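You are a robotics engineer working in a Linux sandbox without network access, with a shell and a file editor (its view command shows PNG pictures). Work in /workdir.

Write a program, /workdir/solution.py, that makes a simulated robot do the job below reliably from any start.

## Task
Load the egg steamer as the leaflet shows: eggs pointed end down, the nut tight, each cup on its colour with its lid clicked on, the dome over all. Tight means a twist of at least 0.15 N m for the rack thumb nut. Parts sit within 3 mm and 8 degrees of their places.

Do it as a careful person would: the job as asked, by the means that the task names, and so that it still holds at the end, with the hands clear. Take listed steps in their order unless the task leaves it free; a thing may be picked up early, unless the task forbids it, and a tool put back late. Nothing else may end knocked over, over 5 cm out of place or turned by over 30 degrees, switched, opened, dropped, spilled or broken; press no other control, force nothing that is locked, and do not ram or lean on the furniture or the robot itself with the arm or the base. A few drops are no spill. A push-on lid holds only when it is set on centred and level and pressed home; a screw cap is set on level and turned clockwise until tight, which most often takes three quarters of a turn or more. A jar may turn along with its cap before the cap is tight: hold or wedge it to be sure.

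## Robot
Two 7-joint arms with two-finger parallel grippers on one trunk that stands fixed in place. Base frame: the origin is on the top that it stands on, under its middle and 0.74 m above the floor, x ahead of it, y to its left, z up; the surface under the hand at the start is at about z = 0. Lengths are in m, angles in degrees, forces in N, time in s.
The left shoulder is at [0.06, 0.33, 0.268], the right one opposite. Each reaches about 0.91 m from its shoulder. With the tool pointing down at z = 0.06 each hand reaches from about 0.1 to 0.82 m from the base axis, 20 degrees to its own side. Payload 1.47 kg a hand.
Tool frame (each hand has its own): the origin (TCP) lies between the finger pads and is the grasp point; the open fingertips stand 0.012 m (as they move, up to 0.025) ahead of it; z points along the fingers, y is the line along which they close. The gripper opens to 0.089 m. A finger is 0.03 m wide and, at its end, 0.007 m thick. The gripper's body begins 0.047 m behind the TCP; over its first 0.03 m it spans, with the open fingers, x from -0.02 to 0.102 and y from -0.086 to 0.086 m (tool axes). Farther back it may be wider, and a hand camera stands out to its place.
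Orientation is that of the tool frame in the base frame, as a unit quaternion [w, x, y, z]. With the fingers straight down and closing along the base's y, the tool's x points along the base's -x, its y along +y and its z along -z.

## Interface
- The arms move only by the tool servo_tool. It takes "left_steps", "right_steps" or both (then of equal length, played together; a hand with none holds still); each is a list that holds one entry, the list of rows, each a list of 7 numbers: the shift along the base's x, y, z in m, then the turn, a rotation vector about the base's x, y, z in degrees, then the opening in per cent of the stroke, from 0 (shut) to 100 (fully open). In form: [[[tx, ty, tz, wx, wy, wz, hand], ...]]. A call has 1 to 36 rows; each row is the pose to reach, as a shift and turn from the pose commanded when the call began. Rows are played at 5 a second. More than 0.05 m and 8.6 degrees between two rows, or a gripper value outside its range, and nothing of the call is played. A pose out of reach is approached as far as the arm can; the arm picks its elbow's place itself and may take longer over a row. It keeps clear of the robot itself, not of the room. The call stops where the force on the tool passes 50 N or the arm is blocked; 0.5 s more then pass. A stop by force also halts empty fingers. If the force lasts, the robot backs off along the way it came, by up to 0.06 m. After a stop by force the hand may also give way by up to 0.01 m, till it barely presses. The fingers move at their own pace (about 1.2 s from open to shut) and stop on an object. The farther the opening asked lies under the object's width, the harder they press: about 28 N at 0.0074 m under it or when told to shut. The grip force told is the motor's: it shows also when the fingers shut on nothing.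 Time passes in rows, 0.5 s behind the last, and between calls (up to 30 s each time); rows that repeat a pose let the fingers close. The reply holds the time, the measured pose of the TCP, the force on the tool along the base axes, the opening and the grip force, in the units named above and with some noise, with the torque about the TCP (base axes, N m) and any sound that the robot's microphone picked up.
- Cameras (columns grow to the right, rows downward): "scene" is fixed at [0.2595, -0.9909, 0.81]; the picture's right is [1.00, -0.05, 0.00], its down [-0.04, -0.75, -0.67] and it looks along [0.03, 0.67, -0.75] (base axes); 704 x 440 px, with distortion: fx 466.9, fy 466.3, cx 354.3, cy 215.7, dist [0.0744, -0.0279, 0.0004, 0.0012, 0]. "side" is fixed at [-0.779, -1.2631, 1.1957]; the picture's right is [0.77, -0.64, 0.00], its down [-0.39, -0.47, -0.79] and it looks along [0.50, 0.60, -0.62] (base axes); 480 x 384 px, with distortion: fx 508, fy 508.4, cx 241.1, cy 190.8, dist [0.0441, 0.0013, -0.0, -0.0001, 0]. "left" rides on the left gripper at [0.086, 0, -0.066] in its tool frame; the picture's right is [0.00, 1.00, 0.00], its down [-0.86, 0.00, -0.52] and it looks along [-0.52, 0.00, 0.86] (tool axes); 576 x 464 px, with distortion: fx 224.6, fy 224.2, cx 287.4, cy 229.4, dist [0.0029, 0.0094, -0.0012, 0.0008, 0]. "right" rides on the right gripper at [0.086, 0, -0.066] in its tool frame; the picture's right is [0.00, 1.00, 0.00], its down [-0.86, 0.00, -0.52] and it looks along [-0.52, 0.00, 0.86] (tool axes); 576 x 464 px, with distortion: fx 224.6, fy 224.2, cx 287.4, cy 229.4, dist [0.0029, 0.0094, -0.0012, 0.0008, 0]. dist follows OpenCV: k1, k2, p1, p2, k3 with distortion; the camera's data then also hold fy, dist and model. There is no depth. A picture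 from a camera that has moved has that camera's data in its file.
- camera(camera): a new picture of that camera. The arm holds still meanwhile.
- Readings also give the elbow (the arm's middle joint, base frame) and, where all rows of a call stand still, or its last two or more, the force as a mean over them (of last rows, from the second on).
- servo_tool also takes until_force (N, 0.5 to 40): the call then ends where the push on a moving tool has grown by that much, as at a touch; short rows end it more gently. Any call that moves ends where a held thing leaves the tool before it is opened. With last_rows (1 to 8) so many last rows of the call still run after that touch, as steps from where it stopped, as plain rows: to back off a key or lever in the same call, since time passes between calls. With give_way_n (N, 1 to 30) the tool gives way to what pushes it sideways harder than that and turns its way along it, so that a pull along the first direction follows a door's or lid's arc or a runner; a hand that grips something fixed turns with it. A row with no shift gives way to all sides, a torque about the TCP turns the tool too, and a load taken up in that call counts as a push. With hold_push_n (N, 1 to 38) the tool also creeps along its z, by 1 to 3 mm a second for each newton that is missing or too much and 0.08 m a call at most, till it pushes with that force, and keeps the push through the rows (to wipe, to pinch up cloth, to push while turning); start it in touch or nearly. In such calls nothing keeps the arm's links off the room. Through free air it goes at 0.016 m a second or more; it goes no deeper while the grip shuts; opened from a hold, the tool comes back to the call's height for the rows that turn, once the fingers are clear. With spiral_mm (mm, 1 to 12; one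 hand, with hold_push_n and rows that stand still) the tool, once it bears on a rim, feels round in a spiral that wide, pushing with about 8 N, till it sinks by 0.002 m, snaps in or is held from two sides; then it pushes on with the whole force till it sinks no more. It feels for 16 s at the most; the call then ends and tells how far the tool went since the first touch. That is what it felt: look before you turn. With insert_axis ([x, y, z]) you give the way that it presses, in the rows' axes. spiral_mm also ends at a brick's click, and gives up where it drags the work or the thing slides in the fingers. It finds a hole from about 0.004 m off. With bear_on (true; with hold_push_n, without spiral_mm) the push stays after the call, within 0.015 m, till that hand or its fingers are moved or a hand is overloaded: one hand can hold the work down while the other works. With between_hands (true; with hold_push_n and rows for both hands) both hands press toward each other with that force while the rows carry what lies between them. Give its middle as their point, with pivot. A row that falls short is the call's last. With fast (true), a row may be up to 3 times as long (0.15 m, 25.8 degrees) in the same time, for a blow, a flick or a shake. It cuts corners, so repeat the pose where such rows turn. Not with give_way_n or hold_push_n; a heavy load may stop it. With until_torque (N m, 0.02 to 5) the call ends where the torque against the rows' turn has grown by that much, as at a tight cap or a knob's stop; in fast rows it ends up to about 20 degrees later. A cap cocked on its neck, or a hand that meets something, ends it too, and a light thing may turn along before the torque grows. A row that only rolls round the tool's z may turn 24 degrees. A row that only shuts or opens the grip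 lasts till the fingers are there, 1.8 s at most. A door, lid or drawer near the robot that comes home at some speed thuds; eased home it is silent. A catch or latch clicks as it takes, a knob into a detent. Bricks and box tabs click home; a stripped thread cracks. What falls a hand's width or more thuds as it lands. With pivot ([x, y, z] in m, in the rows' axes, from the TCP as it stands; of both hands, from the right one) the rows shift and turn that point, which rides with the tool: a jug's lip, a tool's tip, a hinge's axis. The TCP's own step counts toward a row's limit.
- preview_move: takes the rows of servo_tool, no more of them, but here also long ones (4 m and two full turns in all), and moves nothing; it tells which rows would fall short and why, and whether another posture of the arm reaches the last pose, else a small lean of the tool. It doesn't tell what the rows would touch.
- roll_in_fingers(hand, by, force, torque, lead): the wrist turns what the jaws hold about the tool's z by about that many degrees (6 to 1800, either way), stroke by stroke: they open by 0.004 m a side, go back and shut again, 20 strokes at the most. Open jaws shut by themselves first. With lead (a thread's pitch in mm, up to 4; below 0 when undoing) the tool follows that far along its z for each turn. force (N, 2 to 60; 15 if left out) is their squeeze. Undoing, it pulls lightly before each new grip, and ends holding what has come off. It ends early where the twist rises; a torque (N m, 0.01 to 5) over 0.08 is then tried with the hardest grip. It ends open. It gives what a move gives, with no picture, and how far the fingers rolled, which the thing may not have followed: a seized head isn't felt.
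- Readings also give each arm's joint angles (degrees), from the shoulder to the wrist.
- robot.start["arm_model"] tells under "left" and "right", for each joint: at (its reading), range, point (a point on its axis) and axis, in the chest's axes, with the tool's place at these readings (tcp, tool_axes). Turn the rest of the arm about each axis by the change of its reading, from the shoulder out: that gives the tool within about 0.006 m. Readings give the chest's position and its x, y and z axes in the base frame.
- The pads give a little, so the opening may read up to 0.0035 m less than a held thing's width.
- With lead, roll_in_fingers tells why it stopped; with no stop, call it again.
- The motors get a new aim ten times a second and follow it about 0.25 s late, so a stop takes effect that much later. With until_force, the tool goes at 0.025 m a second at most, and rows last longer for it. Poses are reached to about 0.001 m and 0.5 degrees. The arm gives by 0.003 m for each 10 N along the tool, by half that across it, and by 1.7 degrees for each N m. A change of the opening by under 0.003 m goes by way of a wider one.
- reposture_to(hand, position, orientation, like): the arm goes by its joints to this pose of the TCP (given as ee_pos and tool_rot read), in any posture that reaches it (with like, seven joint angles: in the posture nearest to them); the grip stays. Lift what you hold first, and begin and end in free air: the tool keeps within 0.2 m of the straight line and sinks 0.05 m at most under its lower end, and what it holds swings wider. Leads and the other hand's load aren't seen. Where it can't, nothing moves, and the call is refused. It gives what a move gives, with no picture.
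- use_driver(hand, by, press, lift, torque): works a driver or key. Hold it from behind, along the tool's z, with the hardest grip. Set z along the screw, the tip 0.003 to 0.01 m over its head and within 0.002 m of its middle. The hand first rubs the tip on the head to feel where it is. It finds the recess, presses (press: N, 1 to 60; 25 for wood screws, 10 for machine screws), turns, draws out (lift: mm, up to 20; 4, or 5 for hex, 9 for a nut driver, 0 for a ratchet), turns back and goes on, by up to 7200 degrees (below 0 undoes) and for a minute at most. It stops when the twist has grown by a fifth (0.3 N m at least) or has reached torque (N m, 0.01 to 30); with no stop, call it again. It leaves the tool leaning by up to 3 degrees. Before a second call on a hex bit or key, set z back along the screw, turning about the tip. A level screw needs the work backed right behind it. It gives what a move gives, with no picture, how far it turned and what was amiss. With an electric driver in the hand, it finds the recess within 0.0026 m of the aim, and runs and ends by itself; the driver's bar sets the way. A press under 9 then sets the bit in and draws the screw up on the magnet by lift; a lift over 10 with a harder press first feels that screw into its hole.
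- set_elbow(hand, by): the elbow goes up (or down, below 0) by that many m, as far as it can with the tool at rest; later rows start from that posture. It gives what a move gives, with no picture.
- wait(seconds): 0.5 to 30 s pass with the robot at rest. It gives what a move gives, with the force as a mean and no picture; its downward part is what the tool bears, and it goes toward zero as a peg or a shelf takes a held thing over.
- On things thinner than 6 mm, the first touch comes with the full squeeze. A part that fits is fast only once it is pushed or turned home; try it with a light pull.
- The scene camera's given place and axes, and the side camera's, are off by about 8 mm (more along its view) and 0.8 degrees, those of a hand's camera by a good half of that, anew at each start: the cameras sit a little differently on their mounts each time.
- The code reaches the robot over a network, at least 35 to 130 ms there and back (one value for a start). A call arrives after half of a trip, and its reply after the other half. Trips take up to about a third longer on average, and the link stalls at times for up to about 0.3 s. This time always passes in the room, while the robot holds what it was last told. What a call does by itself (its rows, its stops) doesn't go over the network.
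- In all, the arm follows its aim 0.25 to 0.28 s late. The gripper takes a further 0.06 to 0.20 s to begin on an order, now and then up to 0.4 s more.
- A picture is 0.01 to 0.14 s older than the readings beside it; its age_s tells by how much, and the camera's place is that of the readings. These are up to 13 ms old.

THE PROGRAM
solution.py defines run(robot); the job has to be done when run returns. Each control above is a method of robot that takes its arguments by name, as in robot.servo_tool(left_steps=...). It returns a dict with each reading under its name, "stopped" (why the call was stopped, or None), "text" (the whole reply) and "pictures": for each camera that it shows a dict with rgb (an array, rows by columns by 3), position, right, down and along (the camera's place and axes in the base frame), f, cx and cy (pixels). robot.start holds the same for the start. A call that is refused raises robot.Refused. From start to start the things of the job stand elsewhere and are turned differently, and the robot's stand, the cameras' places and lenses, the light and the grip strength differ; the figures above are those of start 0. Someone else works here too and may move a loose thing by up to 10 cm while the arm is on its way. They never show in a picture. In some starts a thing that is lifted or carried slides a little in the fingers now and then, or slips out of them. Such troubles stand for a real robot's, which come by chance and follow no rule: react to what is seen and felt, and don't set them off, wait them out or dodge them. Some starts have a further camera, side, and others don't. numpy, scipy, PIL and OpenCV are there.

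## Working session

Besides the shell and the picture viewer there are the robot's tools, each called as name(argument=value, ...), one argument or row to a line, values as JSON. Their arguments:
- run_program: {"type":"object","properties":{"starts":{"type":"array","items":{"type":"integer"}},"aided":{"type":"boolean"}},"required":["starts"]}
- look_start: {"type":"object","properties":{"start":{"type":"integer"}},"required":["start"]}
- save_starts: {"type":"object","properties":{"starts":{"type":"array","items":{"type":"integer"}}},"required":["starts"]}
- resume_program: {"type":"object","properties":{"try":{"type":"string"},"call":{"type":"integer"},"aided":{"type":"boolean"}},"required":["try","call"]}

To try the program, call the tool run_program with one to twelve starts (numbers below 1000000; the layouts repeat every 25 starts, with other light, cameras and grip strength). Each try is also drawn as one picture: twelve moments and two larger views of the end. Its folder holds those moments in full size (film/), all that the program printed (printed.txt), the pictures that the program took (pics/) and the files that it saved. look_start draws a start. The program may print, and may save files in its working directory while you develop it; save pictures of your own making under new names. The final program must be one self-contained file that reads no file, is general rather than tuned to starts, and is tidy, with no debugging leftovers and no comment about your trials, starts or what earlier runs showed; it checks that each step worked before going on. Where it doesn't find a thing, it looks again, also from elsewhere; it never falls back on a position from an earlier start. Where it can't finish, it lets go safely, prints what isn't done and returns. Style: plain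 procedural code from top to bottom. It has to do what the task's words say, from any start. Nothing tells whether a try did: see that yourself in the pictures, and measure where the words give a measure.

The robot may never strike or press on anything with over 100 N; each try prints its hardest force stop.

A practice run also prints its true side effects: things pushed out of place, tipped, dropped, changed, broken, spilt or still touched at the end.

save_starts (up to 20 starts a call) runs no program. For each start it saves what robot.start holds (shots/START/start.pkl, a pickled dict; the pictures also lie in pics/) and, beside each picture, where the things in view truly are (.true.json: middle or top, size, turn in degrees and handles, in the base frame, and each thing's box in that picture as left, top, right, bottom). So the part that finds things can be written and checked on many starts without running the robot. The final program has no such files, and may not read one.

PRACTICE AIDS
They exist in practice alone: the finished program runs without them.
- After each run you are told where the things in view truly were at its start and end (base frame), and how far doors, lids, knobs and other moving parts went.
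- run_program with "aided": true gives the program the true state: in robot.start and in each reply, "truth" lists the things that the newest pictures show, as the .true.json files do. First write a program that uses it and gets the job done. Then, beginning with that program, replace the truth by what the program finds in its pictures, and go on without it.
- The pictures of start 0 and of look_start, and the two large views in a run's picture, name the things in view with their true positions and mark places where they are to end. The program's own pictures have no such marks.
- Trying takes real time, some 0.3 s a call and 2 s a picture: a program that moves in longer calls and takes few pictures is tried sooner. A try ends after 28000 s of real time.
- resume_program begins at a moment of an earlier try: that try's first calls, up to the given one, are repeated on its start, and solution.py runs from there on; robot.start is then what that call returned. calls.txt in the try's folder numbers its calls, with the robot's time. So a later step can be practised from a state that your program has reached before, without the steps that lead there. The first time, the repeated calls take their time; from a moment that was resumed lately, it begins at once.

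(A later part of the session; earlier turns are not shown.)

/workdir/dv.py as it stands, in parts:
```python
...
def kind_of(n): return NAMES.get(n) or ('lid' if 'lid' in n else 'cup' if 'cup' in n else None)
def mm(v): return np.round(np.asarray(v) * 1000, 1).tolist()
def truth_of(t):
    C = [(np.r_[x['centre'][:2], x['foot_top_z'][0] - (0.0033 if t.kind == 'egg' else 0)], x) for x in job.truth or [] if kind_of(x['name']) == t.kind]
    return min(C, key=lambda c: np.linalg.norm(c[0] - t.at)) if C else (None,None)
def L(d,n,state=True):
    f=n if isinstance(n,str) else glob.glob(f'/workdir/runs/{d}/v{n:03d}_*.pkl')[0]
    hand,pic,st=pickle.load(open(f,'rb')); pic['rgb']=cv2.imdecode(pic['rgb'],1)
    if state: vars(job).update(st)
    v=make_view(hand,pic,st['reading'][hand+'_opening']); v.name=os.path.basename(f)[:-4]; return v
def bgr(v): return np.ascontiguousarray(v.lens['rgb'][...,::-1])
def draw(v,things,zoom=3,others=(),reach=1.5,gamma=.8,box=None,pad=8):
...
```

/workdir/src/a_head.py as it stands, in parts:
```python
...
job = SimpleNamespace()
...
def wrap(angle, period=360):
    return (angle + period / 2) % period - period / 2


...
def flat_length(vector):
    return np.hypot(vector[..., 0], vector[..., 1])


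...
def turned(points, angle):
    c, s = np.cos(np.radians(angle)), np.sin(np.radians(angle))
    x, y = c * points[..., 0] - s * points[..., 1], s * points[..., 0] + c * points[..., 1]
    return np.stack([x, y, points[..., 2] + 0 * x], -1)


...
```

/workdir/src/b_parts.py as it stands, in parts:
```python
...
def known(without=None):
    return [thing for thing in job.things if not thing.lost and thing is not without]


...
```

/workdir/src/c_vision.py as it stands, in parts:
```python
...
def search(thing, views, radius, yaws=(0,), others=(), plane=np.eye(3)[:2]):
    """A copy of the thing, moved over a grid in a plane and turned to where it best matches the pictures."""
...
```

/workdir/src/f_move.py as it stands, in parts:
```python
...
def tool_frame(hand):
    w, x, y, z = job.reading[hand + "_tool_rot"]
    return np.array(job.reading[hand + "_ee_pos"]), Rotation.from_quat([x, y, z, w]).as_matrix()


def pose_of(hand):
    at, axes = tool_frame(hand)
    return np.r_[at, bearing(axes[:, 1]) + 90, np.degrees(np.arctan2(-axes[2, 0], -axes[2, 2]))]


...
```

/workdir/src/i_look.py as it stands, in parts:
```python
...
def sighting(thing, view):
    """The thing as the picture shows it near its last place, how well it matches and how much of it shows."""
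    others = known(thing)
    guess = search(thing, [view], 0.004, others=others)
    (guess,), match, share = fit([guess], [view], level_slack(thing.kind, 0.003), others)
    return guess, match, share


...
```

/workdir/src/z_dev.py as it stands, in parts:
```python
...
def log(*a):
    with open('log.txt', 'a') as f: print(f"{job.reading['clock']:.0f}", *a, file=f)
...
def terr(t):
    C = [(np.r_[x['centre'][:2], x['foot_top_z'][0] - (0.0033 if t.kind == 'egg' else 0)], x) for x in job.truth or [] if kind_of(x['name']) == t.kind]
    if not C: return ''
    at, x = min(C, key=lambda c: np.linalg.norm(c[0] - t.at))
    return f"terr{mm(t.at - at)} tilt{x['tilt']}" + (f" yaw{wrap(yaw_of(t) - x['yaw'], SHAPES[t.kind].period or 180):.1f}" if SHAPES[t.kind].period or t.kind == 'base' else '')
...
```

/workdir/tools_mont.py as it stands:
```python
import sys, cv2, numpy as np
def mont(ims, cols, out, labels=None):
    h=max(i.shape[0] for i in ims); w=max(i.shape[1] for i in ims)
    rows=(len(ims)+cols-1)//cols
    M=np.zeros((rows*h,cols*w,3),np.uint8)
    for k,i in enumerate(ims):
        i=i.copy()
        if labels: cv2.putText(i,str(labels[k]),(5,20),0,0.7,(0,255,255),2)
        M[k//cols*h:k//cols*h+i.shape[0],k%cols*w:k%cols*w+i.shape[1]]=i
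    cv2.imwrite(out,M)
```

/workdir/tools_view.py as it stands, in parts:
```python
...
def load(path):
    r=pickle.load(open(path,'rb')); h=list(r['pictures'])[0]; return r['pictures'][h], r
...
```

View /tmp/a.png

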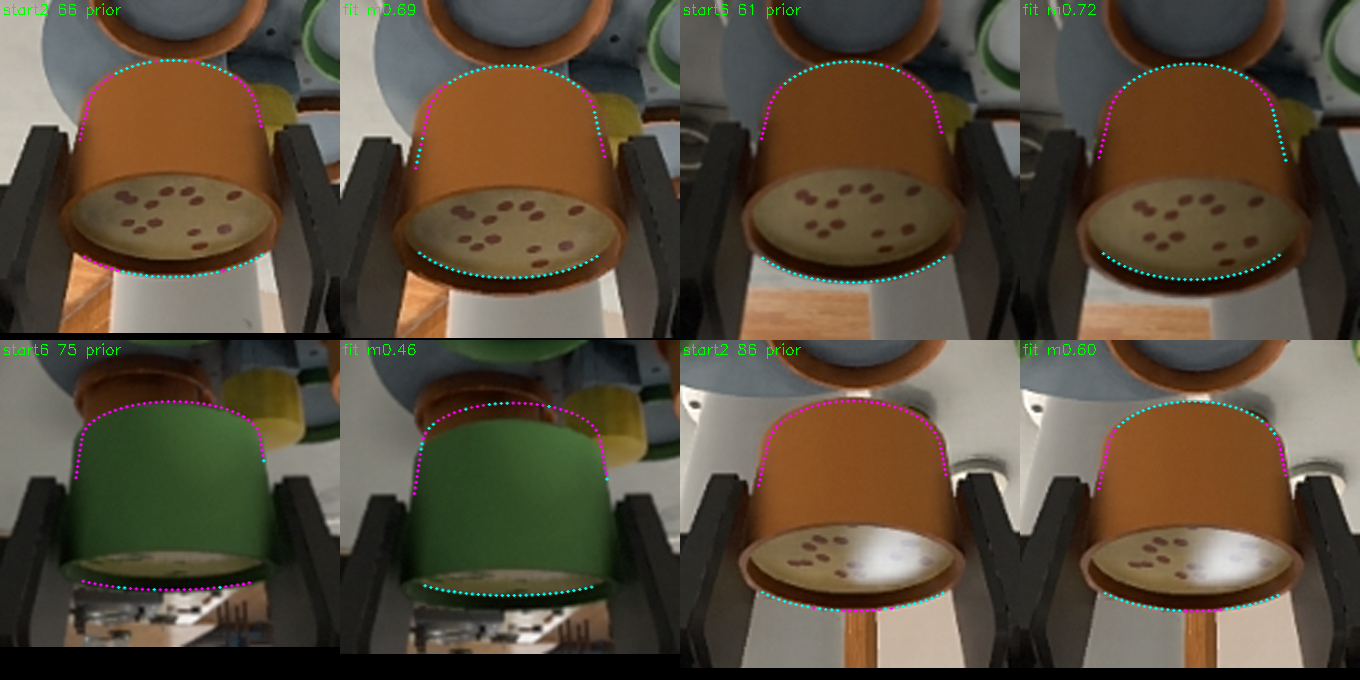

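View /tmp/b.png

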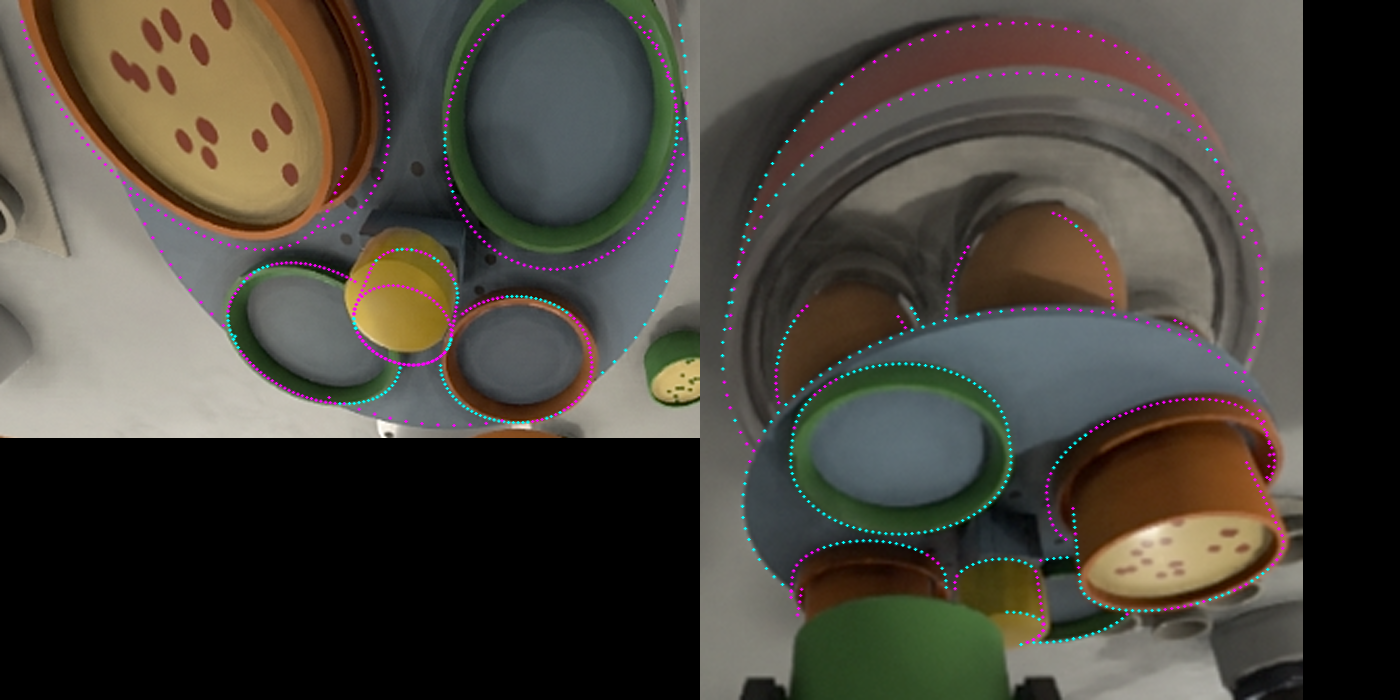

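```bash
cd /workdir && for s in 2 9 11; do echo == $s; grep -v '  elbow' runs/018_start$s/log.txt | awk '/PLAN lid (left|right)/,0' | awk '/PLAN dome/{exit}1' | grep -E 'PLAN|held|insert|fit|seated|!!|fingers 0.04|TOUCH|track|heard' | grep -v 'no hand' | cut -c1-130 | head -40; done
```

```text
== 2
1203 PLAN lid right lean 10 w 0.053 take 288 leave 18 cost 0.2 [229.9, -683.2, 0.0] call 470
1220    fingers 0.047 0.0531 15.7
1236    held lid m0.76 d [-0.9, -0.1, -0.3] tilt0.5 
1236    track 15 m0.71 s0.65 [-0.0, -0.9, 0.0] y-0.8 terr[-0.6, 0.3, 0.0] tilt0 yaw-0.5
1245    insert lid True [3.8, 1.4, 0.4] 
1250 look 106 check_seated right call 491
1256    fit lid m0.40 s1.00 [276.4, -202.7, 135.8] 
1256    seated lid [1.6, 0.1, 0.0] 
1261    track 16 m0.56 s0.83 [-0.1, -0.1, 0.0] y0.9 terr[-0.6, 0.2, 0.0] tilt0 yaw0.3
1269    servo_tool right [0.2796, -0.1991, 0.1757] [-0.6, -0.1, 3.4] TOUCH []
1272 !! click_lid Trouble it does not click on
1274 PLAN lid right lean 10 w 0.053 take 282 leave 24 cost 0.2 [145.1, -678.6, 0.0] call 500
1292    fingers 0.047 0.0535 13.4
1306    held lid m0.66 d [-0.9, -0.4, -0.9] tilt0.6 
1306    track 16 m0.43 s1.00 [0.3, 0.1, 0.0] y0.8 terr[-0.4, 0.3, 0.0] tilt0 yaw1.1
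1315    insert lid True [0.4, -0.3, 0.8] 
1321 look 112 check_seated right call 523
1321    seated lid [-0.8, -1.0, 0.0] 
1323    track 17 m0.54 s1.00 [-0.3, 0.3, 0.0] y0.5 terr[-0.6, 0.5, 0.0] tilt0 yaw1.6
1331    servo_tool right [0.2322, -0.2938, 0.1704] [0.3, -1.6, 2.3] TOUCH ['heard: snap']
1334 PLAN lid right lean 10 w 0.053 take 306 leave 18 cost 0.2 [233.4, -586.3, 0.0] call 528
1349    fingers 0.047 0.0534 15.7
1363    held lid m0.37 d [-7.7, -2.4, 8.3] tilt0.4 
1363    track 17 m0.58 s1.00 [0.5, 0.4, 0.0] y1.2 terr[-0.1, 0.9, 0.0] tilt0 yaw2.7
1370    servo_tool right [0.2181, -0.2236, 0.1642] [0.4, 0.2, 2.3] TOUCH []
1372    servo_tool right [0.2176, -0.2239, 0.1639] [-0.2, 0.1, 2.4] TOUCH []
1372    insert lid False [0.4, -0.0, 10.2] 
1377    held lid m0.17 d [-0.9, -0.3, 0.1] tilt0.4 
1377    track 17 m0.54 s1.00 [-0.3, -0.3, 0.0] y0.5 terr[-0.4, 0.6, 0.0] tilt0 yaw3.3
1385    servo_tool right [0.2179, -0.2241, 0.1642] [-0.9, -0.6, 2.3] TOUCH []
1387    servo_tool right [0.2179, -0.2243, 0.1641] [-1.6, -0.4, 2.8] TOUCH []
1387    insert lid False [1.2, 0.3, 10.4] 
1391    held lid m0.18 d [0.1, 0.1, 0.6] tilt0.3 
1391    track 17 m0.52 s1.00 [0.3, 0.1, 0.0] y0.6 terr[-0.1, 0.7, 0.0] tilt0 yaw3.9
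1397    servo_tool right [0.217, -0.224, 0.1643] [-0.7, 0.2, 2.5] TOUCH []
1398    servo_tool right [0.2165, -0.2245, 0.1633] [-0.6, 0.1, 1.6] TOUCH []
1398    insert lid False [-0.3, 0.5, 9.6] 
1401 !! set_down Trouble it does not go into its seat
1416    servo_tool right [0.2338, -0.5871, 0.0318] [0.5, 0.5, 0.1] TOUCH []
1419 PLAN lid right lean 5 w 0.053 take 306 leave 336 cost 0.3 [227.6, -578.5, 13.6] call 566
== 9
1026 PLAN lid right lean 10 w 0.053 take 282 leave 0 cost 0.2 [142.3, -658.8, 0.0] call 390
1046    fingers 0.047 0.0534 17.5
1060    held lid m0.26 d [-1.0, 0.0, 5.7] tilt0.2 
1060    track 15 m0.69 s0.60 [-0.1, -0.4, 0.0] y-0.5 terr[-0.9, -0.7, 0.0] tilt0 yaw2.7
1068    servo_tool right [0.2835, -0.2426, 0.1598] [0.7, 0.4, 1.8]  ['heard: snap']
1068    insert lid True [0.5, -0.9, -1.8] heard: snap
1072 look 85 check_seated right call 410
1072    seated lid [-1.9, 0.0, 0.0] 
1072 PLAN lid right lean 10 w 0.053 take 288 leave 336 cost 0.3 [139.3, -570.1, 0.0] call 410
1090    fingers 0.047 0.053 16.9
1104    held lid m0.65 d [0.1, -0.2, 0.2] tilt0.3 
1104    track 16 m0.68 s1.00 [0.4, -0.0, 0.0] y-0.4 terr[-0.5, -0.7, 0.0] tilt0 yaw2.3
1111    servo_tool right [0.2177, -0.2167, 0.1599] [-2.2, 0.9, 6.7]  ['heard: snap']
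1111    insert lid True [0.3, 1.7, -0.7] heard: snap
1116 look 89 check_seated right call 432
1116    seated lid [0.1, 0.2, 0.0] 
1116 PLAN lid right lean 10 w 0.053 take 270 leave 66 cost 0.3 [55.0, -579.1, 0.0] call 432
1133    fingers 0.047 0.0534 17.2
1148    held lid m0.67 d [-0.3, -0.7, 0.0] tilt0.6 
1148    track 17 m0.62 s1.00 [-0.3, 0.4, 0.0] y-0.6 terr[-0.8, -0.3, 0.0] tilt0 yaw1.7
1155    insert lid True [1.4, 1.4, 0.4] 
1160 look 93 check_seated right call 452
1166    fit lid m0.37 s1.00 [255.9, -308.0, 137.6] 
1166    seated lid [-1.6, 0.7, 0.0] 
1174    track 18 m0.68 s1.00 [-0.2, -0.3, 0.0] y0.1 terr[-1.0, -0.6, 0.0] tilt0 yaw1.8
1181    servo_tool right [0.2595, -0.3087, 0.174] [0.4, 0.4, 2.0] TOUCH []
1184 !! click_lid Trouble it does not click on
1186 PLAN lid right lean 15 w 0.053 take 264 leave 12 cost 0.4 [226.9, -594.7, 0.0] call 462
1202    fingers 0.047 0.0529 12.9
1216    held lid m0.92 d [-0.9, -0.4, -0.6] tilt0.1 
1216    track 18 m0.67 s1.00 [0.7, 0.7, 0.0] y1.0 terr[-0.3, 0.0, 0.0] tilt0 yaw2.8
1223    servo_tool right [0.1954, -0.2855, 0.1646] [0.5, 0.3, 3.3] TOUCH []
1223    insert lid True [-0.0, -0.4, 1.3] 
1227 look 99 check_seated right call 481
1227    seated lid [-1.3, -0.3, 0.0] 
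1230    track 19 m0.71 s1.00 [-0.3, -0.4, 0.0] y0.5 terr[-0.6, -0.4, 0.0] tilt0 yaw3.3
1238    servo_tool right [0.1894, -0.2859, 0.1694] [-5.5, -3.6, 14.9]  ['heard: snap']
== 11
1016 PLAN lid right lean 5 w 0.053 take 324 leave 18 cost 0.0 [449.1, -600.1, 0.0] call 376
1034    fingers 0.047 0.0532 20.6
1047    held lid m0.17 d [-1.0, -0.4, 8.8] tilt1.5 
1047    track 15 m0.45 s1.00 [-0.2, -0.3, 0.0] y0.1 terr[-1.1, 0.3, 0.0] tilt0 yaw0.2
1053    servo_tool right [0.3386, -0.2127, 0.1596] [-2.6, -2.0, 7.1]  ['heard: snap']
1053    insert lid True [0.4, 0.2, -0.5] heard: snap
1058 look 85 check_seated right call 395
1058    seated lid [1.0, -0.0, 0.0] 
1058 PLAN lid right lean 10 w 0.053 take 330 leave 18 cost 0.2 [371.4, -490.1, 0.0] call 395
1071    fingers 0.047 0.0533 15.4
1084    held lid m0.61 d [-0.1, -0.2, 0.1] tilt0.1 
1084    track 16 m0.65 s0.64 [-0.1, -0.4, 0.0] y-0.1 terr[-1.2, -0.1, 0.0] tilt0 yaw0.1
1092    servo_tool right [0.3894, -0.126, 0.1608] [-0.2, 1.1, 5.9]  ['heard: snap']
1092    insert lid True [1.4, 0.2, -1.0] heard: snap
1096 look 89 check_seated right call 413
1096    seated lid [0.2, 0.1, 0.0] 
1096 PLAN lid right lean 10 w 0.053 take 288 leave 324 cost 0.3 [129.5, -532.9, 0.0] call 413
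1114    fingers 0.047 0.0534 21.2
1130    held lid m0.75 d [-0.1, 0.0, -0.2] tilt0.0 
1130    track 17 m0.55 s1.00 [0.0, -0.1, 0.0] y-0.1 terr[-1.2, -0.2, 0.0] tilt0 yaw-0.1
1136    servo_tool right [0.3215, -0.1481, 0.1656] [-0.6, 0.7, 0.0] TOUCH []
1138    servo_tool right [0.3222, -0.147, 0.1634] [-3.2, 0.4, 7.1]  ['heard: snap']
1138    insert lid True [0.2, 0.9, 0.9] heard: snap
1142 look 93 check_seated right call 434
1142    seated lid [0.0, -0.6, 0.0] 
1142 PLAN lid right lean 10 w 0.053 take 312 leave 108 cost 0.3 [205.8, -495.9, 0.0] call 434
1156    fingers 0.047 0.0528 20.6
1173    held lid m0.60 d [-0.1, 1.1, -9.7] tilt0.6 
1173    track 18 m0.64 s1.00 [-0.2, 0.3, 0.0] y-0.8 terr[-1.4, 0.1, 0.0] tilt0 yaw-0.9
1180    insert lid True [0.7, 0.1, -3.7] 
1184 look 97 check_seated right call 453
1203    fit lid m0.48 s1.00 [404.9, -193.7, 136.1] 
1203    seated lid [-0.4, -0.4, 0.0] 
1217    track 19 m0.57 s1.00 [-0.2, -0.0, 0.0] y-0.1 terr[-1.7, 0.1, 0.0] tilt0 yaw-1.0
1225    servo_tool right [0.4073, -0.1938, 0.1699] [1.4, -2.5, 10.8]  ['heard: snap']
```

```bash
cd /workdir && for s in 11; do echo == $s; grep -v '  elbow' runs/018_start$s/log.txt | awk '/PLAN dome/,0' | cut -c1-190 | (head -20; echo ...; tail -16); done; ls *.png tmp/*leaf* 2>/dev/null | head -20
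```

```text
== 11
1228 PLAN dome right lean 0 w 0.0316 take 0 leave 0 cost 0.0 [521.4, -394.2, 0.0] call 466
1231 look 100 pick_up right call 468
1231    sight dome m0.76 s1.00 d [-1.1, -0.3, 0.0] terr[-0.7, -0.5, 0.0] tilt0
1239 look 101 pick_up right call 474
1239    sight dome m0.76 s0.95 d [0.3, 0.1, 0.0] terr[-0.4, -0.4, 0.0] tilt0
1240    fingers 0.012600000000000004 0.0317 27.1
1253 look 102 set_down right call 480
1253    held dome m0.82 d [-0.1, 0.5, 0.2] tilt0.4 terr[-0.5, 0.2, 0.5] tilt0
1253    track 19 m0.58 s1.00 [0.4, 0.2, 0.0] y0.4 terr[-1.2, 0.3, 0.0] tilt0 yaw-0.6
1266    servo_tool right [0.3624, -0.1708, 0.2009] [-0.1, 0.4, -1.7] TOUCH []
1267    servo_tool right [0.3621, -0.1707, 0.2008] [-0.1, -0.1, -1.9] TOUCH []
1284    servo_tool right [0.3671, -0.171, 0.2012] [-4.8, 2.1, 8.0]  ['the right tool went since the first touch: [0.0036, -0.0001, 0.0007]']
1284    insert dome False [6.2, 0.3, 6.8] 
1292 look 103 set_down right call 490
1292    held dome m0.84 d [-4.3, 0.1, 0.2] tilt1.5 terr[-1.8, 0.6, 2.6] tilt1
1292    track 19 m0.58 s1.00 [0.1, -0.1, 0.0] y0.1 terr[-1.1, 0.2, 0.0] tilt0 yaw-0.5
1304    servo_tool right [0.3621, -0.1716, 0.1997] [-0.5, -0.8, -2.5] TOUCH []
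1305    servo_tool right [0.3623, -0.1709, 0.1995] [1.5, 0.5, -0.6] TOUCH []
1322    servo_tool right [0.3599, -0.1687, 0.1985] [2.6, -0.2, 3.3]  ['the right tool went since the first touch: [-0.0019, 0.0026, -0.0011]']
1322    insert dome False [-1.6, 2.8, 4.3] 
...
1880    servo_tool right [0.3628, -0.1699, 0.2008] [-0.3, -0.4, -1.3] TOUCH []
1882    servo_tool right [0.3631, -0.1696, 0.2006] [0.5, 1.0, -1.1] TOUCH []
1899    servo_tool right [0.3652, -0.1724, 0.2006] [-2.2, 3.1, 3.6]  ['the right tool went since the first touch: [0.0019, -0.003, -0.0001]']
1899    insert dome False [2.6, -2.8, 5.3] 
1907 look 123 set_down right call 665
1907    held dome m0.80 d [-1.5, 1.6, 0.6] tilt0.4 terr[-1.7, -0.2, 0.8] tilt1
1907    track 19 m0.64 s1.00 [0.1, -0.0, 0.0] y-0.1 terr[-1.1, 0.6, 0.0] tilt0 yaw1.8
1920    servo_tool right [0.3636, -0.1723, 0.2002] [0.0, 0.3, -1.7] TOUCH []
1921    servo_tool right [0.3641, -0.1719, 0.1999] [-0.6, 1.0, 0.4] TOUCH []
1938    servo_tool right [0.3645, -0.1692, 0.1986] [-4.2, 0.4, 6.5]  ['the right tool went since the first touch: [0.0006, 0.0026, -0.0012]']
1938    insert dome True [1.1, 2.0, 4.0] 
1940    fingers 0.0396 0.0392 0.0
1947 look 124 check_seated right call 675
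1947    sight dome m0.60 s0.28 d [-0.2, 1.8, 0.0] terr[-1.9, 0.2, -6.0] tilt0
1947    seated dome [-0.2, 1.8, 0.0] terr[-1.9, 0.2, -6.0] tilt0
1954 end
```

```bash
cd /workdir && ls tmp | head -40; ls runs | head -20 | tr '\n' ' '; python3 - <<'E'
from dv import *
# pick hand views that face the leaflet
best=[]
for d in ('018_start11','018_start1','018_start4'):
    for f in sorted(glob.glob(f'/workdir/runs/{d}/v0[01]*.pkl')):
        hand,pic,st=pickle.load(open(f,'rb'))
        best.append((pic['along'][0],d,f))
best.sort(reverse=True)
ims=[bgr(L(b[1],b[2])) for b in best[:2]]
mont(ims,2,'/tmp/a.png')
E
```

```text
X.pkl
known10.pkl
known11.pkl
known15.pkl
known2.pkl
known3.pkl
known4.pkl
known5.pkl
known6.pkl
known7.pkl
known8.pkl
known9.pkl
m.png
m0.png
m1.png
m2.png
mounts.pkl
near.pkl
w0.pkl
003_start0 004_start2 005_start0 006_start0 007_start0 008_start0 009_start0 010_start0 011_start0 012_start0 012_start25 013_start1 013_start10 013_start11 013_start15 013_start2 013_start3 013_start4 013_start5 013_start6 
```

View /tmp/a.png

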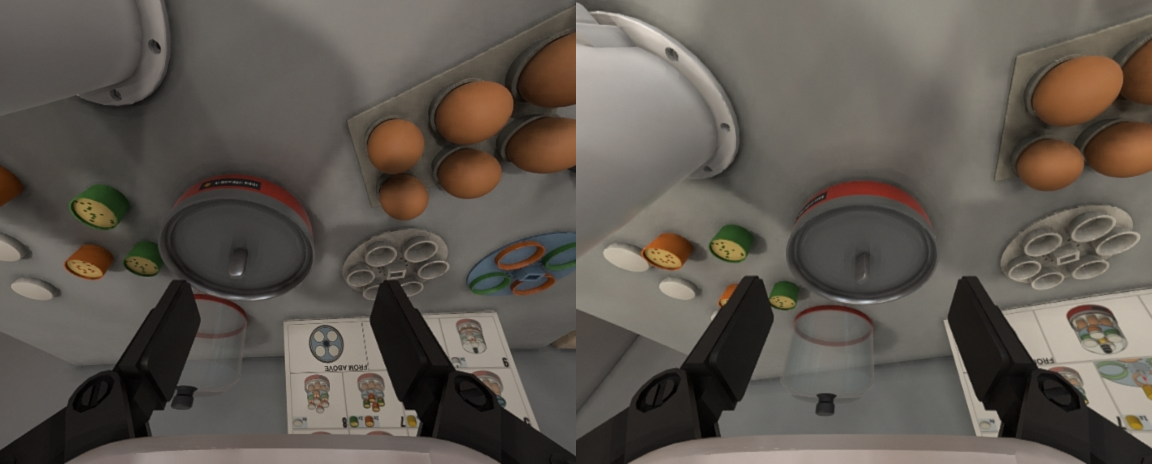

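```bash
cd /workdir && python3 - <<'E'
from dv import *
for d in ('018_start2','018_start9','018_start11','018_start12','018_start5'):
    print(d); last=None; B=None
    for f in sorted(glob.glob(f'/workdir/runs/{d}/v*.pkl'))[45:]:
        hand,pic,st=pickle.load(open(f,'rb')); T={x['name']:x for x in st['truth'] or []}
        B=T.get('egg steamer base',B)
        if 'cup rack' not in T or B is None or T['cup rack']['centre'][2]<.1 or T['cup rack']['centre'][2]>.125: continue
        c=T['cup rack']; off=turned(np.array(c['centre'])-B['centre'],-B['yaw'])
        n=sum(1 for t in st['things'] if t.seat and t.kind=='cup'),sum(1 for t in st['things'] if t.seat and t.kind=='lid')
        cur=(c['tilt'],n)
        if cur!=last: print('  ',os.path.basename(f)[:14],n,'off',mm(off[:2]),'z',c['centre'][2],'tilt',c['tilt'],'yaw',round(wrap(c['yaw']-B['yaw'],180),1),'| cups',[(mm(turned(np.array(x['centre'])-c['centre'],-c['yaw'])[:2]),x['centre'][2],x['tilt']) for x in st['truth'] if 'bite cup' in x['name'] and .1<x['centre'][2]<.135][:2])
        last=cur
print(c)
E
```

```text
018_start2
   v057_check_sea (0, 0) off [0.4, 0.9] z 0.118 tilt 0 yaw 1.0 | cups []
   v067_check_sea (0, 0) off [0.2, 3.2] z 0.118 tilt 2 yaw -2.0 | cups [([35.6, -39.6], 0.129, 9)]
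   v071_set_down. (0, 0) off [0.4, 0.9] z 0.118 tilt 0 yaw -1.0 | cups []
   v072_check_sea (0, 0) off [0.6, 4.1] z 0.118 tilt 4 yaw -1.0 | cups [([35.1, -37.0], 0.128, 4)]
   v076_set_down. (0, 0) off [0.4, 0.9] z 0.118 tilt 0 yaw -1.0 | cups []
   v077_check_sea (0, 0) off [0.6, 4.1] z 0.118 tilt 4 yaw 0.0 | cups [([34.2, -35.4], 0.125, 4)]
   v081_set_down. (0, 0) off [0.4, 0.9] z 0.118 tilt 0 yaw -2.0 | cups []
   v082_check_sea (0, 0) off [0.6, 4.1] z 0.118 tilt 4 yaw 0.0 | cups [([34.6, -34.5], 0.125, 4)]
   v084_pick_up.p (1, 0) off [0.6, 4.1] z 0.118 tilt 4 yaw 0.0 | cups [([34.6, -34.5], 0.125, 4)]
   v087_check_sea (1, 0) off [0.0, 0.0] z 0.118 tilt 0 yaw 0.0 | cups [([33.7, -34.1], 0.127, 0), ([-34.6, 34.5], 0.127, 0)]
   v088_pick_up.p (2, 0) off [0.0, 0.0] z 0.118 tilt 0 yaw 0.0 | cups [([33.7, -34.1], 0.127, 0), ([-34.6, 34.5], 0.127, 0)]
   v091_check_sea (2, 0) off [0.2, 3.2] z 0.118 tilt 3 yaw -1.0 | cups [([33.9, -34.4], 0.126, 3), ([-35.3, -38.9], 0.129, 7)]
   v095_set_down. (2, 0) off [0.0, 0.0] z 0.118 tilt 0 yaw -1.0 | cups [([33.9, -34.4], 0.127, 0), ([-34.3, 33.5], 0.127, 0)]
   v098_pick_up.p (3, 0) off [0.4, 0.9] z 0.118 tilt 0 yaw -3.0 | cups [([34.1, -32.9], 0.127, 0), ([-33.9, -33.8], 0.127, 0)]
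   v103_pick_up.p (4, 0) off [0.4, 0.9] z 0.118 tilt 0 yaw -3.0 | cups [([36.1, 34.1], 0.127, 0), ([33.8, -33.9], 0.127, 0)]
   v108_upright_o (4, 1) off [0.4, 0.9] z 0.118 tilt 0 yaw -2.0 | cups [([35.1, 35.1], 0.127, 0), ([34.8, -32.9], 0.127, 0)]
   v113_upright_o (4, 2) off [0.4, 0.9] z 0.118 tilt 0 yaw 0.0 | cups [([35.4, 34.2], 0.127, 0), ([34.1, -33.2], 0.127, 0)]
   v126_upright_o (4, 3) off [0.4, 0.9] z 0.118 tilt 0 yaw 1.0 | cups [([36.0, 33.6], 0.127, 0), ([33.5, -33.8], 0.127, 0)]
018_start9
   v052_check_sea (0, 0) off [-0.3, 1.0] z 0.118 tilt 0 yaw 1.0 | cups []
   v066_check_sea (0, 0) off [-0.3, 1.0] z 0.118 tilt 1 yaw -3.0 | cups [([36.1, 34.2], 0.127, 1)]
   v067_pick_up.p (1, 0) off [-0.3, 1.0] z 0.118 tilt 1 yaw -3.0 | cups [([36.1, 34.2], 0.127, 1)]
   v070_check_sea (1, 0) off [0.3, 2.2] z 0.118 tilt 2 yaw -2.0 | cups [([35.4, 34.2], 0.126, 2), ([-34.8, 34.2], 0.126, 2)]
   v072_pick_up.p (2, 0) off [0.3, 2.2] z 0.118 tilt 2 yaw -2.0 | cups [([35.4, 34.2], 0.126, 2), ([-34.8, 34.2], 0.126, 2)]
   v075_check_sea (2, 0) off [-0.0, 0.0] z 0.118 tilt 0 yaw 0.0 | cups [([35.5, -34.7], 0.127, 0), ([35.4, 33.6], 0.127, 0)]
   v077_pick_up.p (3, 0) off [-0.0, 0.0] z 0.118 tilt 0 yaw 0.0 | cups [([35.5, -34.7], 0.127, 0), ([35.4, 33.6], 0.127, 0)]
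   v082_pick_up.p (4, 0) off [-0.0, 0.0] z 0.118 tilt 0 yaw -1.0 | cups [([-35.7, -34.5], 0.127, 0), ([35.5, -35.4], 0.127, 0)]
   v086_pick_up.p (4, 1) off [-0.0, 0.0] z 0.118 tilt 0 yaw -1.0 | cups [([-35.7, -34.5], 0.127, 0), ([36.4, -35.1], 0.127, 0)]
   v090_pick_up.p (4, 2) off [-0.0, 0.0] z 0.118 tilt 0 yaw -2.0 | cups [([-36.4, -34.5], 0.127, 0), ([35.1, -35.1], 0.127, 0)]
   v095_upright_o (4, 3) off [-0.0, 0.0] z 0.118 tilt 0 yaw -2.0 | cups [([-36.4, -34.5], 0.127, 0), ([35.1, -35.1], 0.127, 0)]
   v100_upright_o (4, 4) off [-0.0, 0.0] z 0.118 tilt 0 yaw 0.0 | cups [([-36.3, -33.9], 0.127, 0), ([35.5, -34.7], 0.127, 0)]
018_start11
   v052_check_sea (0, 0) off [1.3, 0.6] z 0.118 tilt 0 yaw 1.0 | cups []
   v062_check_sea (0, 0) off [0.3, 0.9] z 0.118 tilt 1 yaw -2.0 | cups [([34.6, 34.4], 0.127, 1)]
   v064_pick_up.p (1, 0) off [0.3, 0.9] z 0.118 tilt 1 yaw -2.0 | cups [([34.6, 34.4], 0.127, 1)]
   v068_pick_up.p (2, 0) off [0.3, 0.9] z 0.118 tilt 1 yaw -2.0 | cups [([33.6, 34.7], 0.126, 1), ([-33.8, 36.5], 0.127, 2)]
   v071_check_sea (2, 0) off [0.0, 0.0] z 0.118 tilt 0 yaw -2.0 | cups [([34.7, -33.6], 0.127, 0), ([34.6, 34.4], 0.127, 0)]
   v072_pick_up.p (3, 0) off [0.0, 0.0] z 0.118 tilt 0 yaw -2.0 | cups [([34.7, -33.6], 0.127, 0), ([34.6, 34.4], 0.127, 0)]
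   v082_pick_up.p (4, 0) off [0.0, 0.0] z 0.118 tilt 0 yaw -2.0 | cups [([-34.6, -31.2], 0.13, 8), ([34.4, -34.6], 0.127, 0)]
   v086_pick_up.p (4, 1) off [0.0, 0.0] z 0.118 tilt 0 yaw -2.0 | cups [([-34.6, -31.2], 0.13, 8), ([34.4, -34.6], 0.127, 0)]
   v090_pick_up.p (4, 2) off [0.0, 0.0] z 0.118 tilt 0 yaw -2.0 | cups [([-34.6, -31.2], 0.13, 8), ([34.4, -34.6], 0.127, 0)]
   v094_pick_up.p (4, 3) off [0.0, 0.0] z 0.118 tilt 0 yaw -3.0 | cups [([-34.6, -33.8], 0.127, 0), ([34.7, -34.9], 0.127, 0)]
   v099_upright_o (4, 4) off [0.0, 0.0] z 0.118 tilt 0 yaw -3.0 | cups [([-34.6, -33.8], 0.127, 0), ([34.7, -34.9], 0.127, 0)]
018_start12
   v057_check_sea (0, 0) off [-0.0, 0.0] z 0.118 tilt 0 yaw 4.0 | cups []
   v067_check_sea (0, 0) off [-2.2, 0.6] z 0.118 tilt 2 yaw -3.0 | cups [([-36.6, 35.2], 0.128, 3)]
   v071_set_down. (0, 0) off [-0.0, 0.0] z 0.118 tilt 0 yaw -2.0 | cups []
   v072_check_sea (0, 0) off [-1.4, 1.8] z 0.118 tilt 2 yaw 1.0 | cups [([-35.3, 33.4], 0.126, 2)]
   v074_pick_up.p (1, 0) off [-1.4, 1.8] z 0.118 tilt 2 yaw 1.0 | cups [([-35.3, 33.4], 0.126, 2)]
   v077_check_sea (1, 0) off [-0.8, 3.9] z 0.118 tilt 4 yaw 0.0 | cups [([32.7, 35.9], 0.125, 4), ([-35.1, 33.9], 0.125, 4)]
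   v084_pick_up.p (2, 0) off [-0.8, 3.9] z 0.118 tilt 4 yaw 0.0 | cups [([31.8, 35.7], 0.127, 8), ([-35.1, 33.9], 0.125, 4)]
   v087_check_sea (2, 0) off [-0.0, 0.0] z 0.118 tilt 0 yaw 0.0 | cups [([32.9, 34.9], 0.129, 6), ([-34.1, -34.1], 0.127, 0)]
   v089_pick_up.p (3, 0) off [-0.0, 0.0] z 0.118 tilt 0 yaw 0.0 | cups [([32.9, 34.9], 0.129, 6), ([-34.1, -34.1], 0.127, 0)]
   v109_pick_up.p (4, 0) off [-1.0, -0.2] z 0.118 tilt 0 yaw -1.0 | cups [([33.3, 35.7], 0.129, 6), ([32.8, -33.9], 0.129, 6)]
   v114_upright_o (4, 1) off [-1.0, -0.2] z 0.118 tilt 0 yaw -1.0 | cups [([33.5, 34.7], 0.129, 6), ([33.7, -33.7], 0.129, 4)]
   v129_upright_o (4, 2) off [-0.0, 0.0] z 0.118 tilt 0 yaw 0.0 | cups [([32.9, 34.9], 0.129, 5), ([33.2, -34.3], 0.127, 0)]
   v134_upright_o (4, 3) off [-0.0, 0.0] z 0.118 tilt 0 yaw 1.0 | cups [([33.5, 34.3], 0.127, 0), ([33.5, -34.7], 0.127, 0)]
018_start5
   v083_check_sea (0, 0) off [0.4, 0.9] z 0.118 tilt 0 yaw 0.0 | cups []
   v095_pick_up.p (1, 0) off [1.3, 0.5] z 0.118 tilt 0 yaw -4.0 | cups [([35.4, -35.5], 0.127, 0)]
   v098_check_sea (1, 0) off [0.6, 4.1] z 0.118 tilt 4 yaw -1.0 | cups [([-35.6, -37.4], 0.127, 2), ([33.9, -36.3], 0.125, 4)]
{'name': 'cup rack', 'centre': [0.268, -0.259, 0.118], 'size': [0.154, 0.154, 0.02], 'yaw': 113.0, 'tilt': 4, 'foot_top_z': [0.103, 0.134]}
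```

```bash
cd /workdir && python3 - <<'E'
import re,glob,numpy as np,collections
S=collections.defaultdict(list)
for f in sorted(glob.glob('runs/018_*/log.txt')):
    first=True
    for l in open(f):
        if 'PLAN' in l: first=True
        m=re.search(r'held (.*) m(\S+) d (\[.*?\]) tilt(\S+) terr(\[.*?\]) tilt(\d+)',l)
        if m and first:
            first=False
            d,e=np.array(eval(m[3])),np.array(eval(m[5])); p=e-d
            S[m[1]].append(np.r_[p,e,float(m[2])])
            if np.hypot(*p[:2])>2 or abs(p[2])>2 or int(m[6])>2: print(f[9:-8],l.split()[0],m[1],'prior err',p.round(1),'fit err',e,'m',m[2],'tilt',m[4],m[6])
for k,v in S.items():
    v=np.array(v); print(k,len(v),'prior xy med/90%',np.percentile(np.hypot(v[:,0],v[:,1]),[50,90]).round(1),'z',np.percentile(v[:,2],[10,50,90]).round(1),'| fit xy',np.percentile(np.hypot(v[:,3],v[:,4]),[50,90,100]).round(1),'z',np.percentile(v[:,5],[0,10,50,90,100]).round(1))
E
grep -h -E 'left the tool' runs/018_*/log.txt | grep servo | cut -c1-150
```

```text
start1 285 egg prior err [ 0.2 -1.5 -6.3] fit err [-0.1 -2.1 -1.1] m 0.30 tilt 0.1 0
start1 436 egg prior err [-5.4 -1.6  8.6] fit err [-6.5 -2.   4.7] m 0.30 tilt 0.4 24
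start1 523 egg prior err [-0.4  0.5  9.5] fit err [ 0.4  0.8 10.2] m 0.31 tilt 0.3 24
start1 754 nut prior err [-3.9 -2.5 -0.6] fit err [ 5.2  2.8 -5.7] m 0.35 tilt 0.5 0
start11 985 cup prior err [ 0.8  0.1 -3.5] fit err [-3.8 -0.1 -6. ] m 0.69 tilt 0.9 1
start11 1408 dome prior err [-2.3  0.1  3.9] fit err [ 1.8 -0.1  4.1] m 0.89 tilt 1.6 2
start12 294 egg prior err [-3.2 -0.6  6.8] fit err [-4.3 -1.2  3.9] m 0.35 tilt 0.3 16
start12 504 post prior err [-0.3 -0.6  2.1] fit err [-0.2 -0.3  1. ] m 0.81 tilt 0.3 0
start12 805 cup prior err [-0.4  0.4  3. ] fit err [-5.8  0.4 -5. ] m 0.71 tilt 0.5 2
start12 842 cup prior err [0.1 0.  1.7] fit err [0.9 0.2 1.6] m 0.71 tilt 0.4 3
start12 950 cup prior err [1.5 3.  1.7] fit err [ 0.6 -4.9 -4.8] m 0.54 tilt 0.3 4
start12 1238 cup prior err [-1.5 -2.8  0. ] fit err [-1.1 -1.9  0.4] m 0.73 tilt 0.6 1
start13 522 cup rack prior err [0.4 0.8 3.9] fit err [0.3 0.6 1.5] m 0.88 tilt 0.3 0
start13 885 cup prior err [-0.4 -0.6  1.7] fit err [ 0.4 -0.6  2.4] m 0.56 tilt 1.3 6
start2 401 egg prior err [-0.4  0.6 -3.7] fit err [-0.4  0.6 -0.5] m 0.91 tilt 0.7 0
start2 880 cup prior err [-1.5 -1.4  3.3] fit err [-0.6 -1.   3.9] m 0.44 tilt 0.5 10
start2 920 cup prior err [-0.2 -0.6  2.7] fit err [-0.1  0.   2.7] m 0.65 tilt 0.6 5
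start2 983 cup prior err [0.7 0.7 2.1] fit err [1.4 1.  2.4] m 0.84 tilt 0.2 1
start2 1042 cup prior err [-2.1 -1.   0. ] fit err [-1.2 -0.6  0. ] m 0.60 tilt 0.5 0
start2 1121 cup prior err [5.3 1.4 2.2] fit err [6.4 1.8 2.8] m 0.37 tilt 2.0 9
start3 232 egg prior err [-0.6 -0.2  7.2] fit err [-0.5  0.1 -1. ] m 0.91 tilt 0.8 0
start4 1101 cup prior err [-0.4  0.1  2. ] fit err [-0.4  0.1  1.3] m 0.37 tilt 1.0 11
start4 1137 cup prior err [-0.8  0.5  2.1] fit err [0.2 0.6 2.3] m 0.80 tilt 0.9 2
start4 1231 cup prior err [ 1.9 -7.9 -0.1] fit err [ 2.2 -8.8  4.1] m 0.41 tilt 0.2 0
start4 1452 cup prior err [-2.3  4.9  0.6] fit err [ 2.2 -2.7 -7.1] m 0.63 tilt 0.0 0
start4 1902 dome prior err [ 2.4 -0.1  6. ] fit err [-2.   0.6  2.7] m 0.60 tilt 0.8 1
start4 2060 dome prior err [1.7 0.2 3.5] fit err [-2.2  0.1  3. ] m 0.72 tilt 1.1 1
start4 2218 dome prior err [1.5 1.  3.5] fit err [-1.4 -0.5  1.9] m 0.70 tilt 0.9 1
start5 194 egg rack prior err [-0.5 -0.5  7.3] fit err [-0.7 -0.7  1. ] m 0.72 tilt 0.5 0
start5 824 cup rack prior err [-0.6 -0.2  3.3] fit err [-0.1  0.1  1. ] m 0.82 tilt 0.5 0
start5 1020 nut prior err [-2.9 -1.   0. ] fit err [-2.  -0.4 -9.1] m 0.34 tilt 0.7 1
start5 1351 cup prior err [-2.2 -0.5  0.4] fit err [-2.2 -0.8 -4.4] m 0.46 tilt 1.5 2
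start6 488 post prior err [-0.1 -1.1  3. ] fit err [ 0.2 -0.9 -0.3] m 0.67 tilt 0.6 0
start6 854 cup prior err [-0.5  0.   2.6] fit err [-0.   0.1  2.3] m 0.67 tilt 0.5 6
start6 992 cup prior err [-0.2 -1.4 -2.5] fit err [ 0.1 -1.6  2.2] m 0.84 tilt 0.5 1
start6 1040 cup prior err [ 0.   4.6 -2.1] fit err [ 0.2  3.9 -6.7] m 0.65 tilt 0.1 1
start8 190 egg rack prior err [-0.8  0.3  3.7] fit err [-0.3  0.3  0.4] m 0.90 tilt 0.4 0
start8 277 egg prior err [-0.2 -0.4 -3.2] fit err [-0.8 -0.3 -0.5] m 0.81 tilt 0.8 0
start8 320 egg prior err [-0.4  2.4  9.5] fit err [ 1.5 -5.6 14.9] m 0.44 tilt 0.6 26
start8 412 egg prior err [ 3.1  3.7 12.9] fit err [ 3.2  3.6 19. ] m 0.25 tilt 0.5 22
start8 505 egg prior err [ 2.6  2.8 14.8] fit err [ 1.7  2.3 12.3] m 0.33 tilt 0.1 26
start8 594 egg prior err [ 0.3  2.3 10.1] fit err [ 0.9  1.4 11.2] m 0.51 tilt 0.4 25
start8 656 egg prior err [0.2 1.4 4.8] fit err [ 0.   1.9 -0.9] m 0.90 tilt 0.6 1
start8 801 egg prior err [ 0.6  1.6 -5.5] fit err [0.5 1.8 0.1] m 0.89 tilt 0.2 2
start8 969 cup rack prior err [-0.1 -0.7  2.5] fit err [ 0.1 -0.3  1.1] m 0.78 tilt 0.3 0
start8 1027 nut prior err [-2.  -0.9 -0.5] fit err [-1.1 -0.7  0.3] m 0.61 tilt 0.8 0
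start8 1261 cup prior err [-2.2 -0.1  0.1] fit err [-10.1   0.1  -5.8] m 0.50 tilt 0.3 0
start9 311 egg prior err [-1.8 -2.5 -0.3] fit err [ 0.9 -0.9  0.2] m 0.89 tilt 0.4 0
egg rack 12 prior xy med/90% [0.5 0.9] z [-0.4  0.6  3.4] | fit xy [0.7 1.2 1.5] z [-0.4 -0.   0.6  1.   1.5]
egg 74 prior xy med/90% [0.7 2. ] z [-1.1 -0.4  6.2] | fit xy [0.7 2.4 6.8] z [-5.  -1.9 -0.6  0.4 19. ]
post 10 prior xy med/90% [0.8 1.5] z [-0.   0.2  2.2] | fit xy [0.8 1.3 1.9] z [-0.5 -0.3  0.1  1.   1.2]
cup rack 13 prior xy med/90% [0.6 0.8] z [-0.   0.5  3.1] | fit xy [0.4 0.9 1.1] z [0.3 0.4 1.2 1.7 1.9]
nut 10 prior xy med/90% [1.  3.2] z [-0.6 -0.2  0.4] | fit xy [0.8 3.5 5.9] z [-9.1 -6.   0.4  1.2  1.5]
cup 49 prior xy med/90% [0.9 3.2] z [-0.4  0.1  2.1] | fit xy [ 1.3  7.3 10.1] z [-7.1 -6.7  0.   2.4  4.1]
dome 9 prior xy med/90% [1.5 2.3] z [-0.1  2.   4.3] | fit xy [1.3 2.1 2.2] z [0.4 0.5 1.7 3.2 4.1]
401    servo_tool right [0.1543, -0.0047, 0.1573] [0.2, 0.9, -0.1]  ['stopped in row 16 (right hand): the held thing left the tool; the commanded pose
253    servo_tool right [0.2223, 0.0269, 0.1075] [-0.7, 0.4, 0.5]  ['stopped in row 8 (right hand): the held thing left the tool; the commanded pose i
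229    servo_tool right [0.1554, 0.0745, 0.1114] [-0.5, -0.7, -0.6]  ['stopped in row 8 (right hand): the held thing left the tool; the commanded pose
897    servo_tool right [0.3366, 0.1913, 0.1438] [-0.2, -0.4, 1.0]  ['stopped in row 16 (right hand): the held thing left the tool; the commanded pose
```

```bash
cd /workdir && cat > mkheld.py <<'E'
from dv import *
import sys
def pairs(pattern):
    for d in sorted(glob.glob('/workdir/runs/'+pattern)):
        F=sorted(glob.glob(d+'/v*.pkl'))
        for a,b in zip(F,F[1:]):
            if 'pick_up' in a and 'set_down' in b: yield os.path.basename(d),a,b
def centre_in_tool(f,kind):
    hand,pic,st=pickle.load(open(f,'rb')); vars(job).update(st); at,ax=tool_frame(hand)
    C=[x for x in st['truth'] if kind_of(x['name'])==kind]
    if not C: return None
    x=min(C,key=lambda x:np.linalg.norm(np.array(x['centre'])-at))
    if np.linalg.norm(np.array(x['centre'])-at)>.1: return None
    return (np.array(x['centre'])-at)@ax,x['tilt'],pose_of(hand)[4]
E
python3 - <<'E'
from mkheld import *
n=0
for d,a,b in pairs('018_*'):
    kind=pickle.load(open(b,'rb'))[2]['load'].thing.kind
    A,B=centre_in_tool(a,kind),centre_in_tool(b,kind)
    if A is None or B is None: continue
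    s=B[0]-A[0]; n+=1
    if np.hypot(s[0],s[2])>.002 and A[1]<3: print(d[4:],os.path.basename(b)[:4],kind,'slide tool',mm(s),'tilt',A[1],B[1],'lean',round(A[2]),round(B[2]))
print(n)
E
```

```text
start1 v027 egg slide tool [0.7, -0.5, -5.6] tilt 0 0 lean 5 5
start11 v122 dome slide tool [-0.8, -0.5, 1.9] tilt 0 1 lean 0 0
start12 v052 post slide tool [0.7, 0.5, 2.1] tilt 0 0 lean 0 0
start13 v051 cup rack slide tool [-0.8, -1.1, 3.0] tilt 0 0 lean 0 0
start2 v040 egg slide tool [-0.1, 0.9, -4.1] tilt 0 0 lean 5 5
start3 v023 egg slide tool [1.2, -0.3, 7.7] tilt 0 0 lean 5 5
start5 v020 egg rack slide tool [0.3, -0.2, 6.3] tilt 0 0 lean 5 5
start6 v047 post slide tool [1.0, 0.7, 2.8] tilt 0 0 lean 5 5
start8 v019 egg rack slide tool [0.4, 0.7, 3.6] tilt 0 0 lean 10 10
start8 v027 egg slide tool [-0.2, -0.7, -2.5] tilt 0 0 lean 10 9
start8 v052 egg slide tool [0.0, 0.4, 4.8] tilt 0 1 lean -10 -10
start8 v064 egg slide tool [2.5, -0.2, -5.2] tilt 0 2 lean -20 -20
start8 v076 cup rack slide tool [0.2, -0.0, 3.7] tilt 0 0 lean 0 0
177
```

```bash
cd /workdir && python3 - <<'E'
from mkheld import *
ims=[]; E={}
for d,a,b in pairs('018_*'):
    st=pickle.load(open(b,'rb'))[2]; kind=st['load'].thing.kind
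    if kind not in ('nut','cup'): continue
    v=L(d,a); t=min([t for t in job.things if t.kind==kind],key=lambda t:np.linalg.norm(t.at-v.tcp))
    tr,x=truth_of(t)
    if x is None or x['tilt']>2 or t.at[2]>.05: continue
    g,m,s=sighting(t,v); e0,e1=flat_length(t.at-tr),flat_length(g.at-tr); E.setdefault(kind,[]).append((e0,e1))
    if e1>.0018:
        im=draw(v,[g],others=known(t),box=330,pad=25); cv2.putText(im,f"{d[4:]} {v.name[:4]} m{m:.2f} e{e0*1e3:.1f}>{e1*1e3:.1f}",(2,14),0,.5,(0,255,0),1); ims.append(im)
for k,v in E.items(): print(k,len(v),np.percentile(np.array(v)*1e3,[50,90,100],axis=0).round(1).tolist())
mont(ims[:8],4,'/tmp/a.png')
E
```

```text
nut 10 [[0.5, 1.3], [1.5, 3.7], [2.0, 4.0]]
cup 32 [[0.7, 1.1], [1.5, 2.0], [1.6, 8.5]]
```

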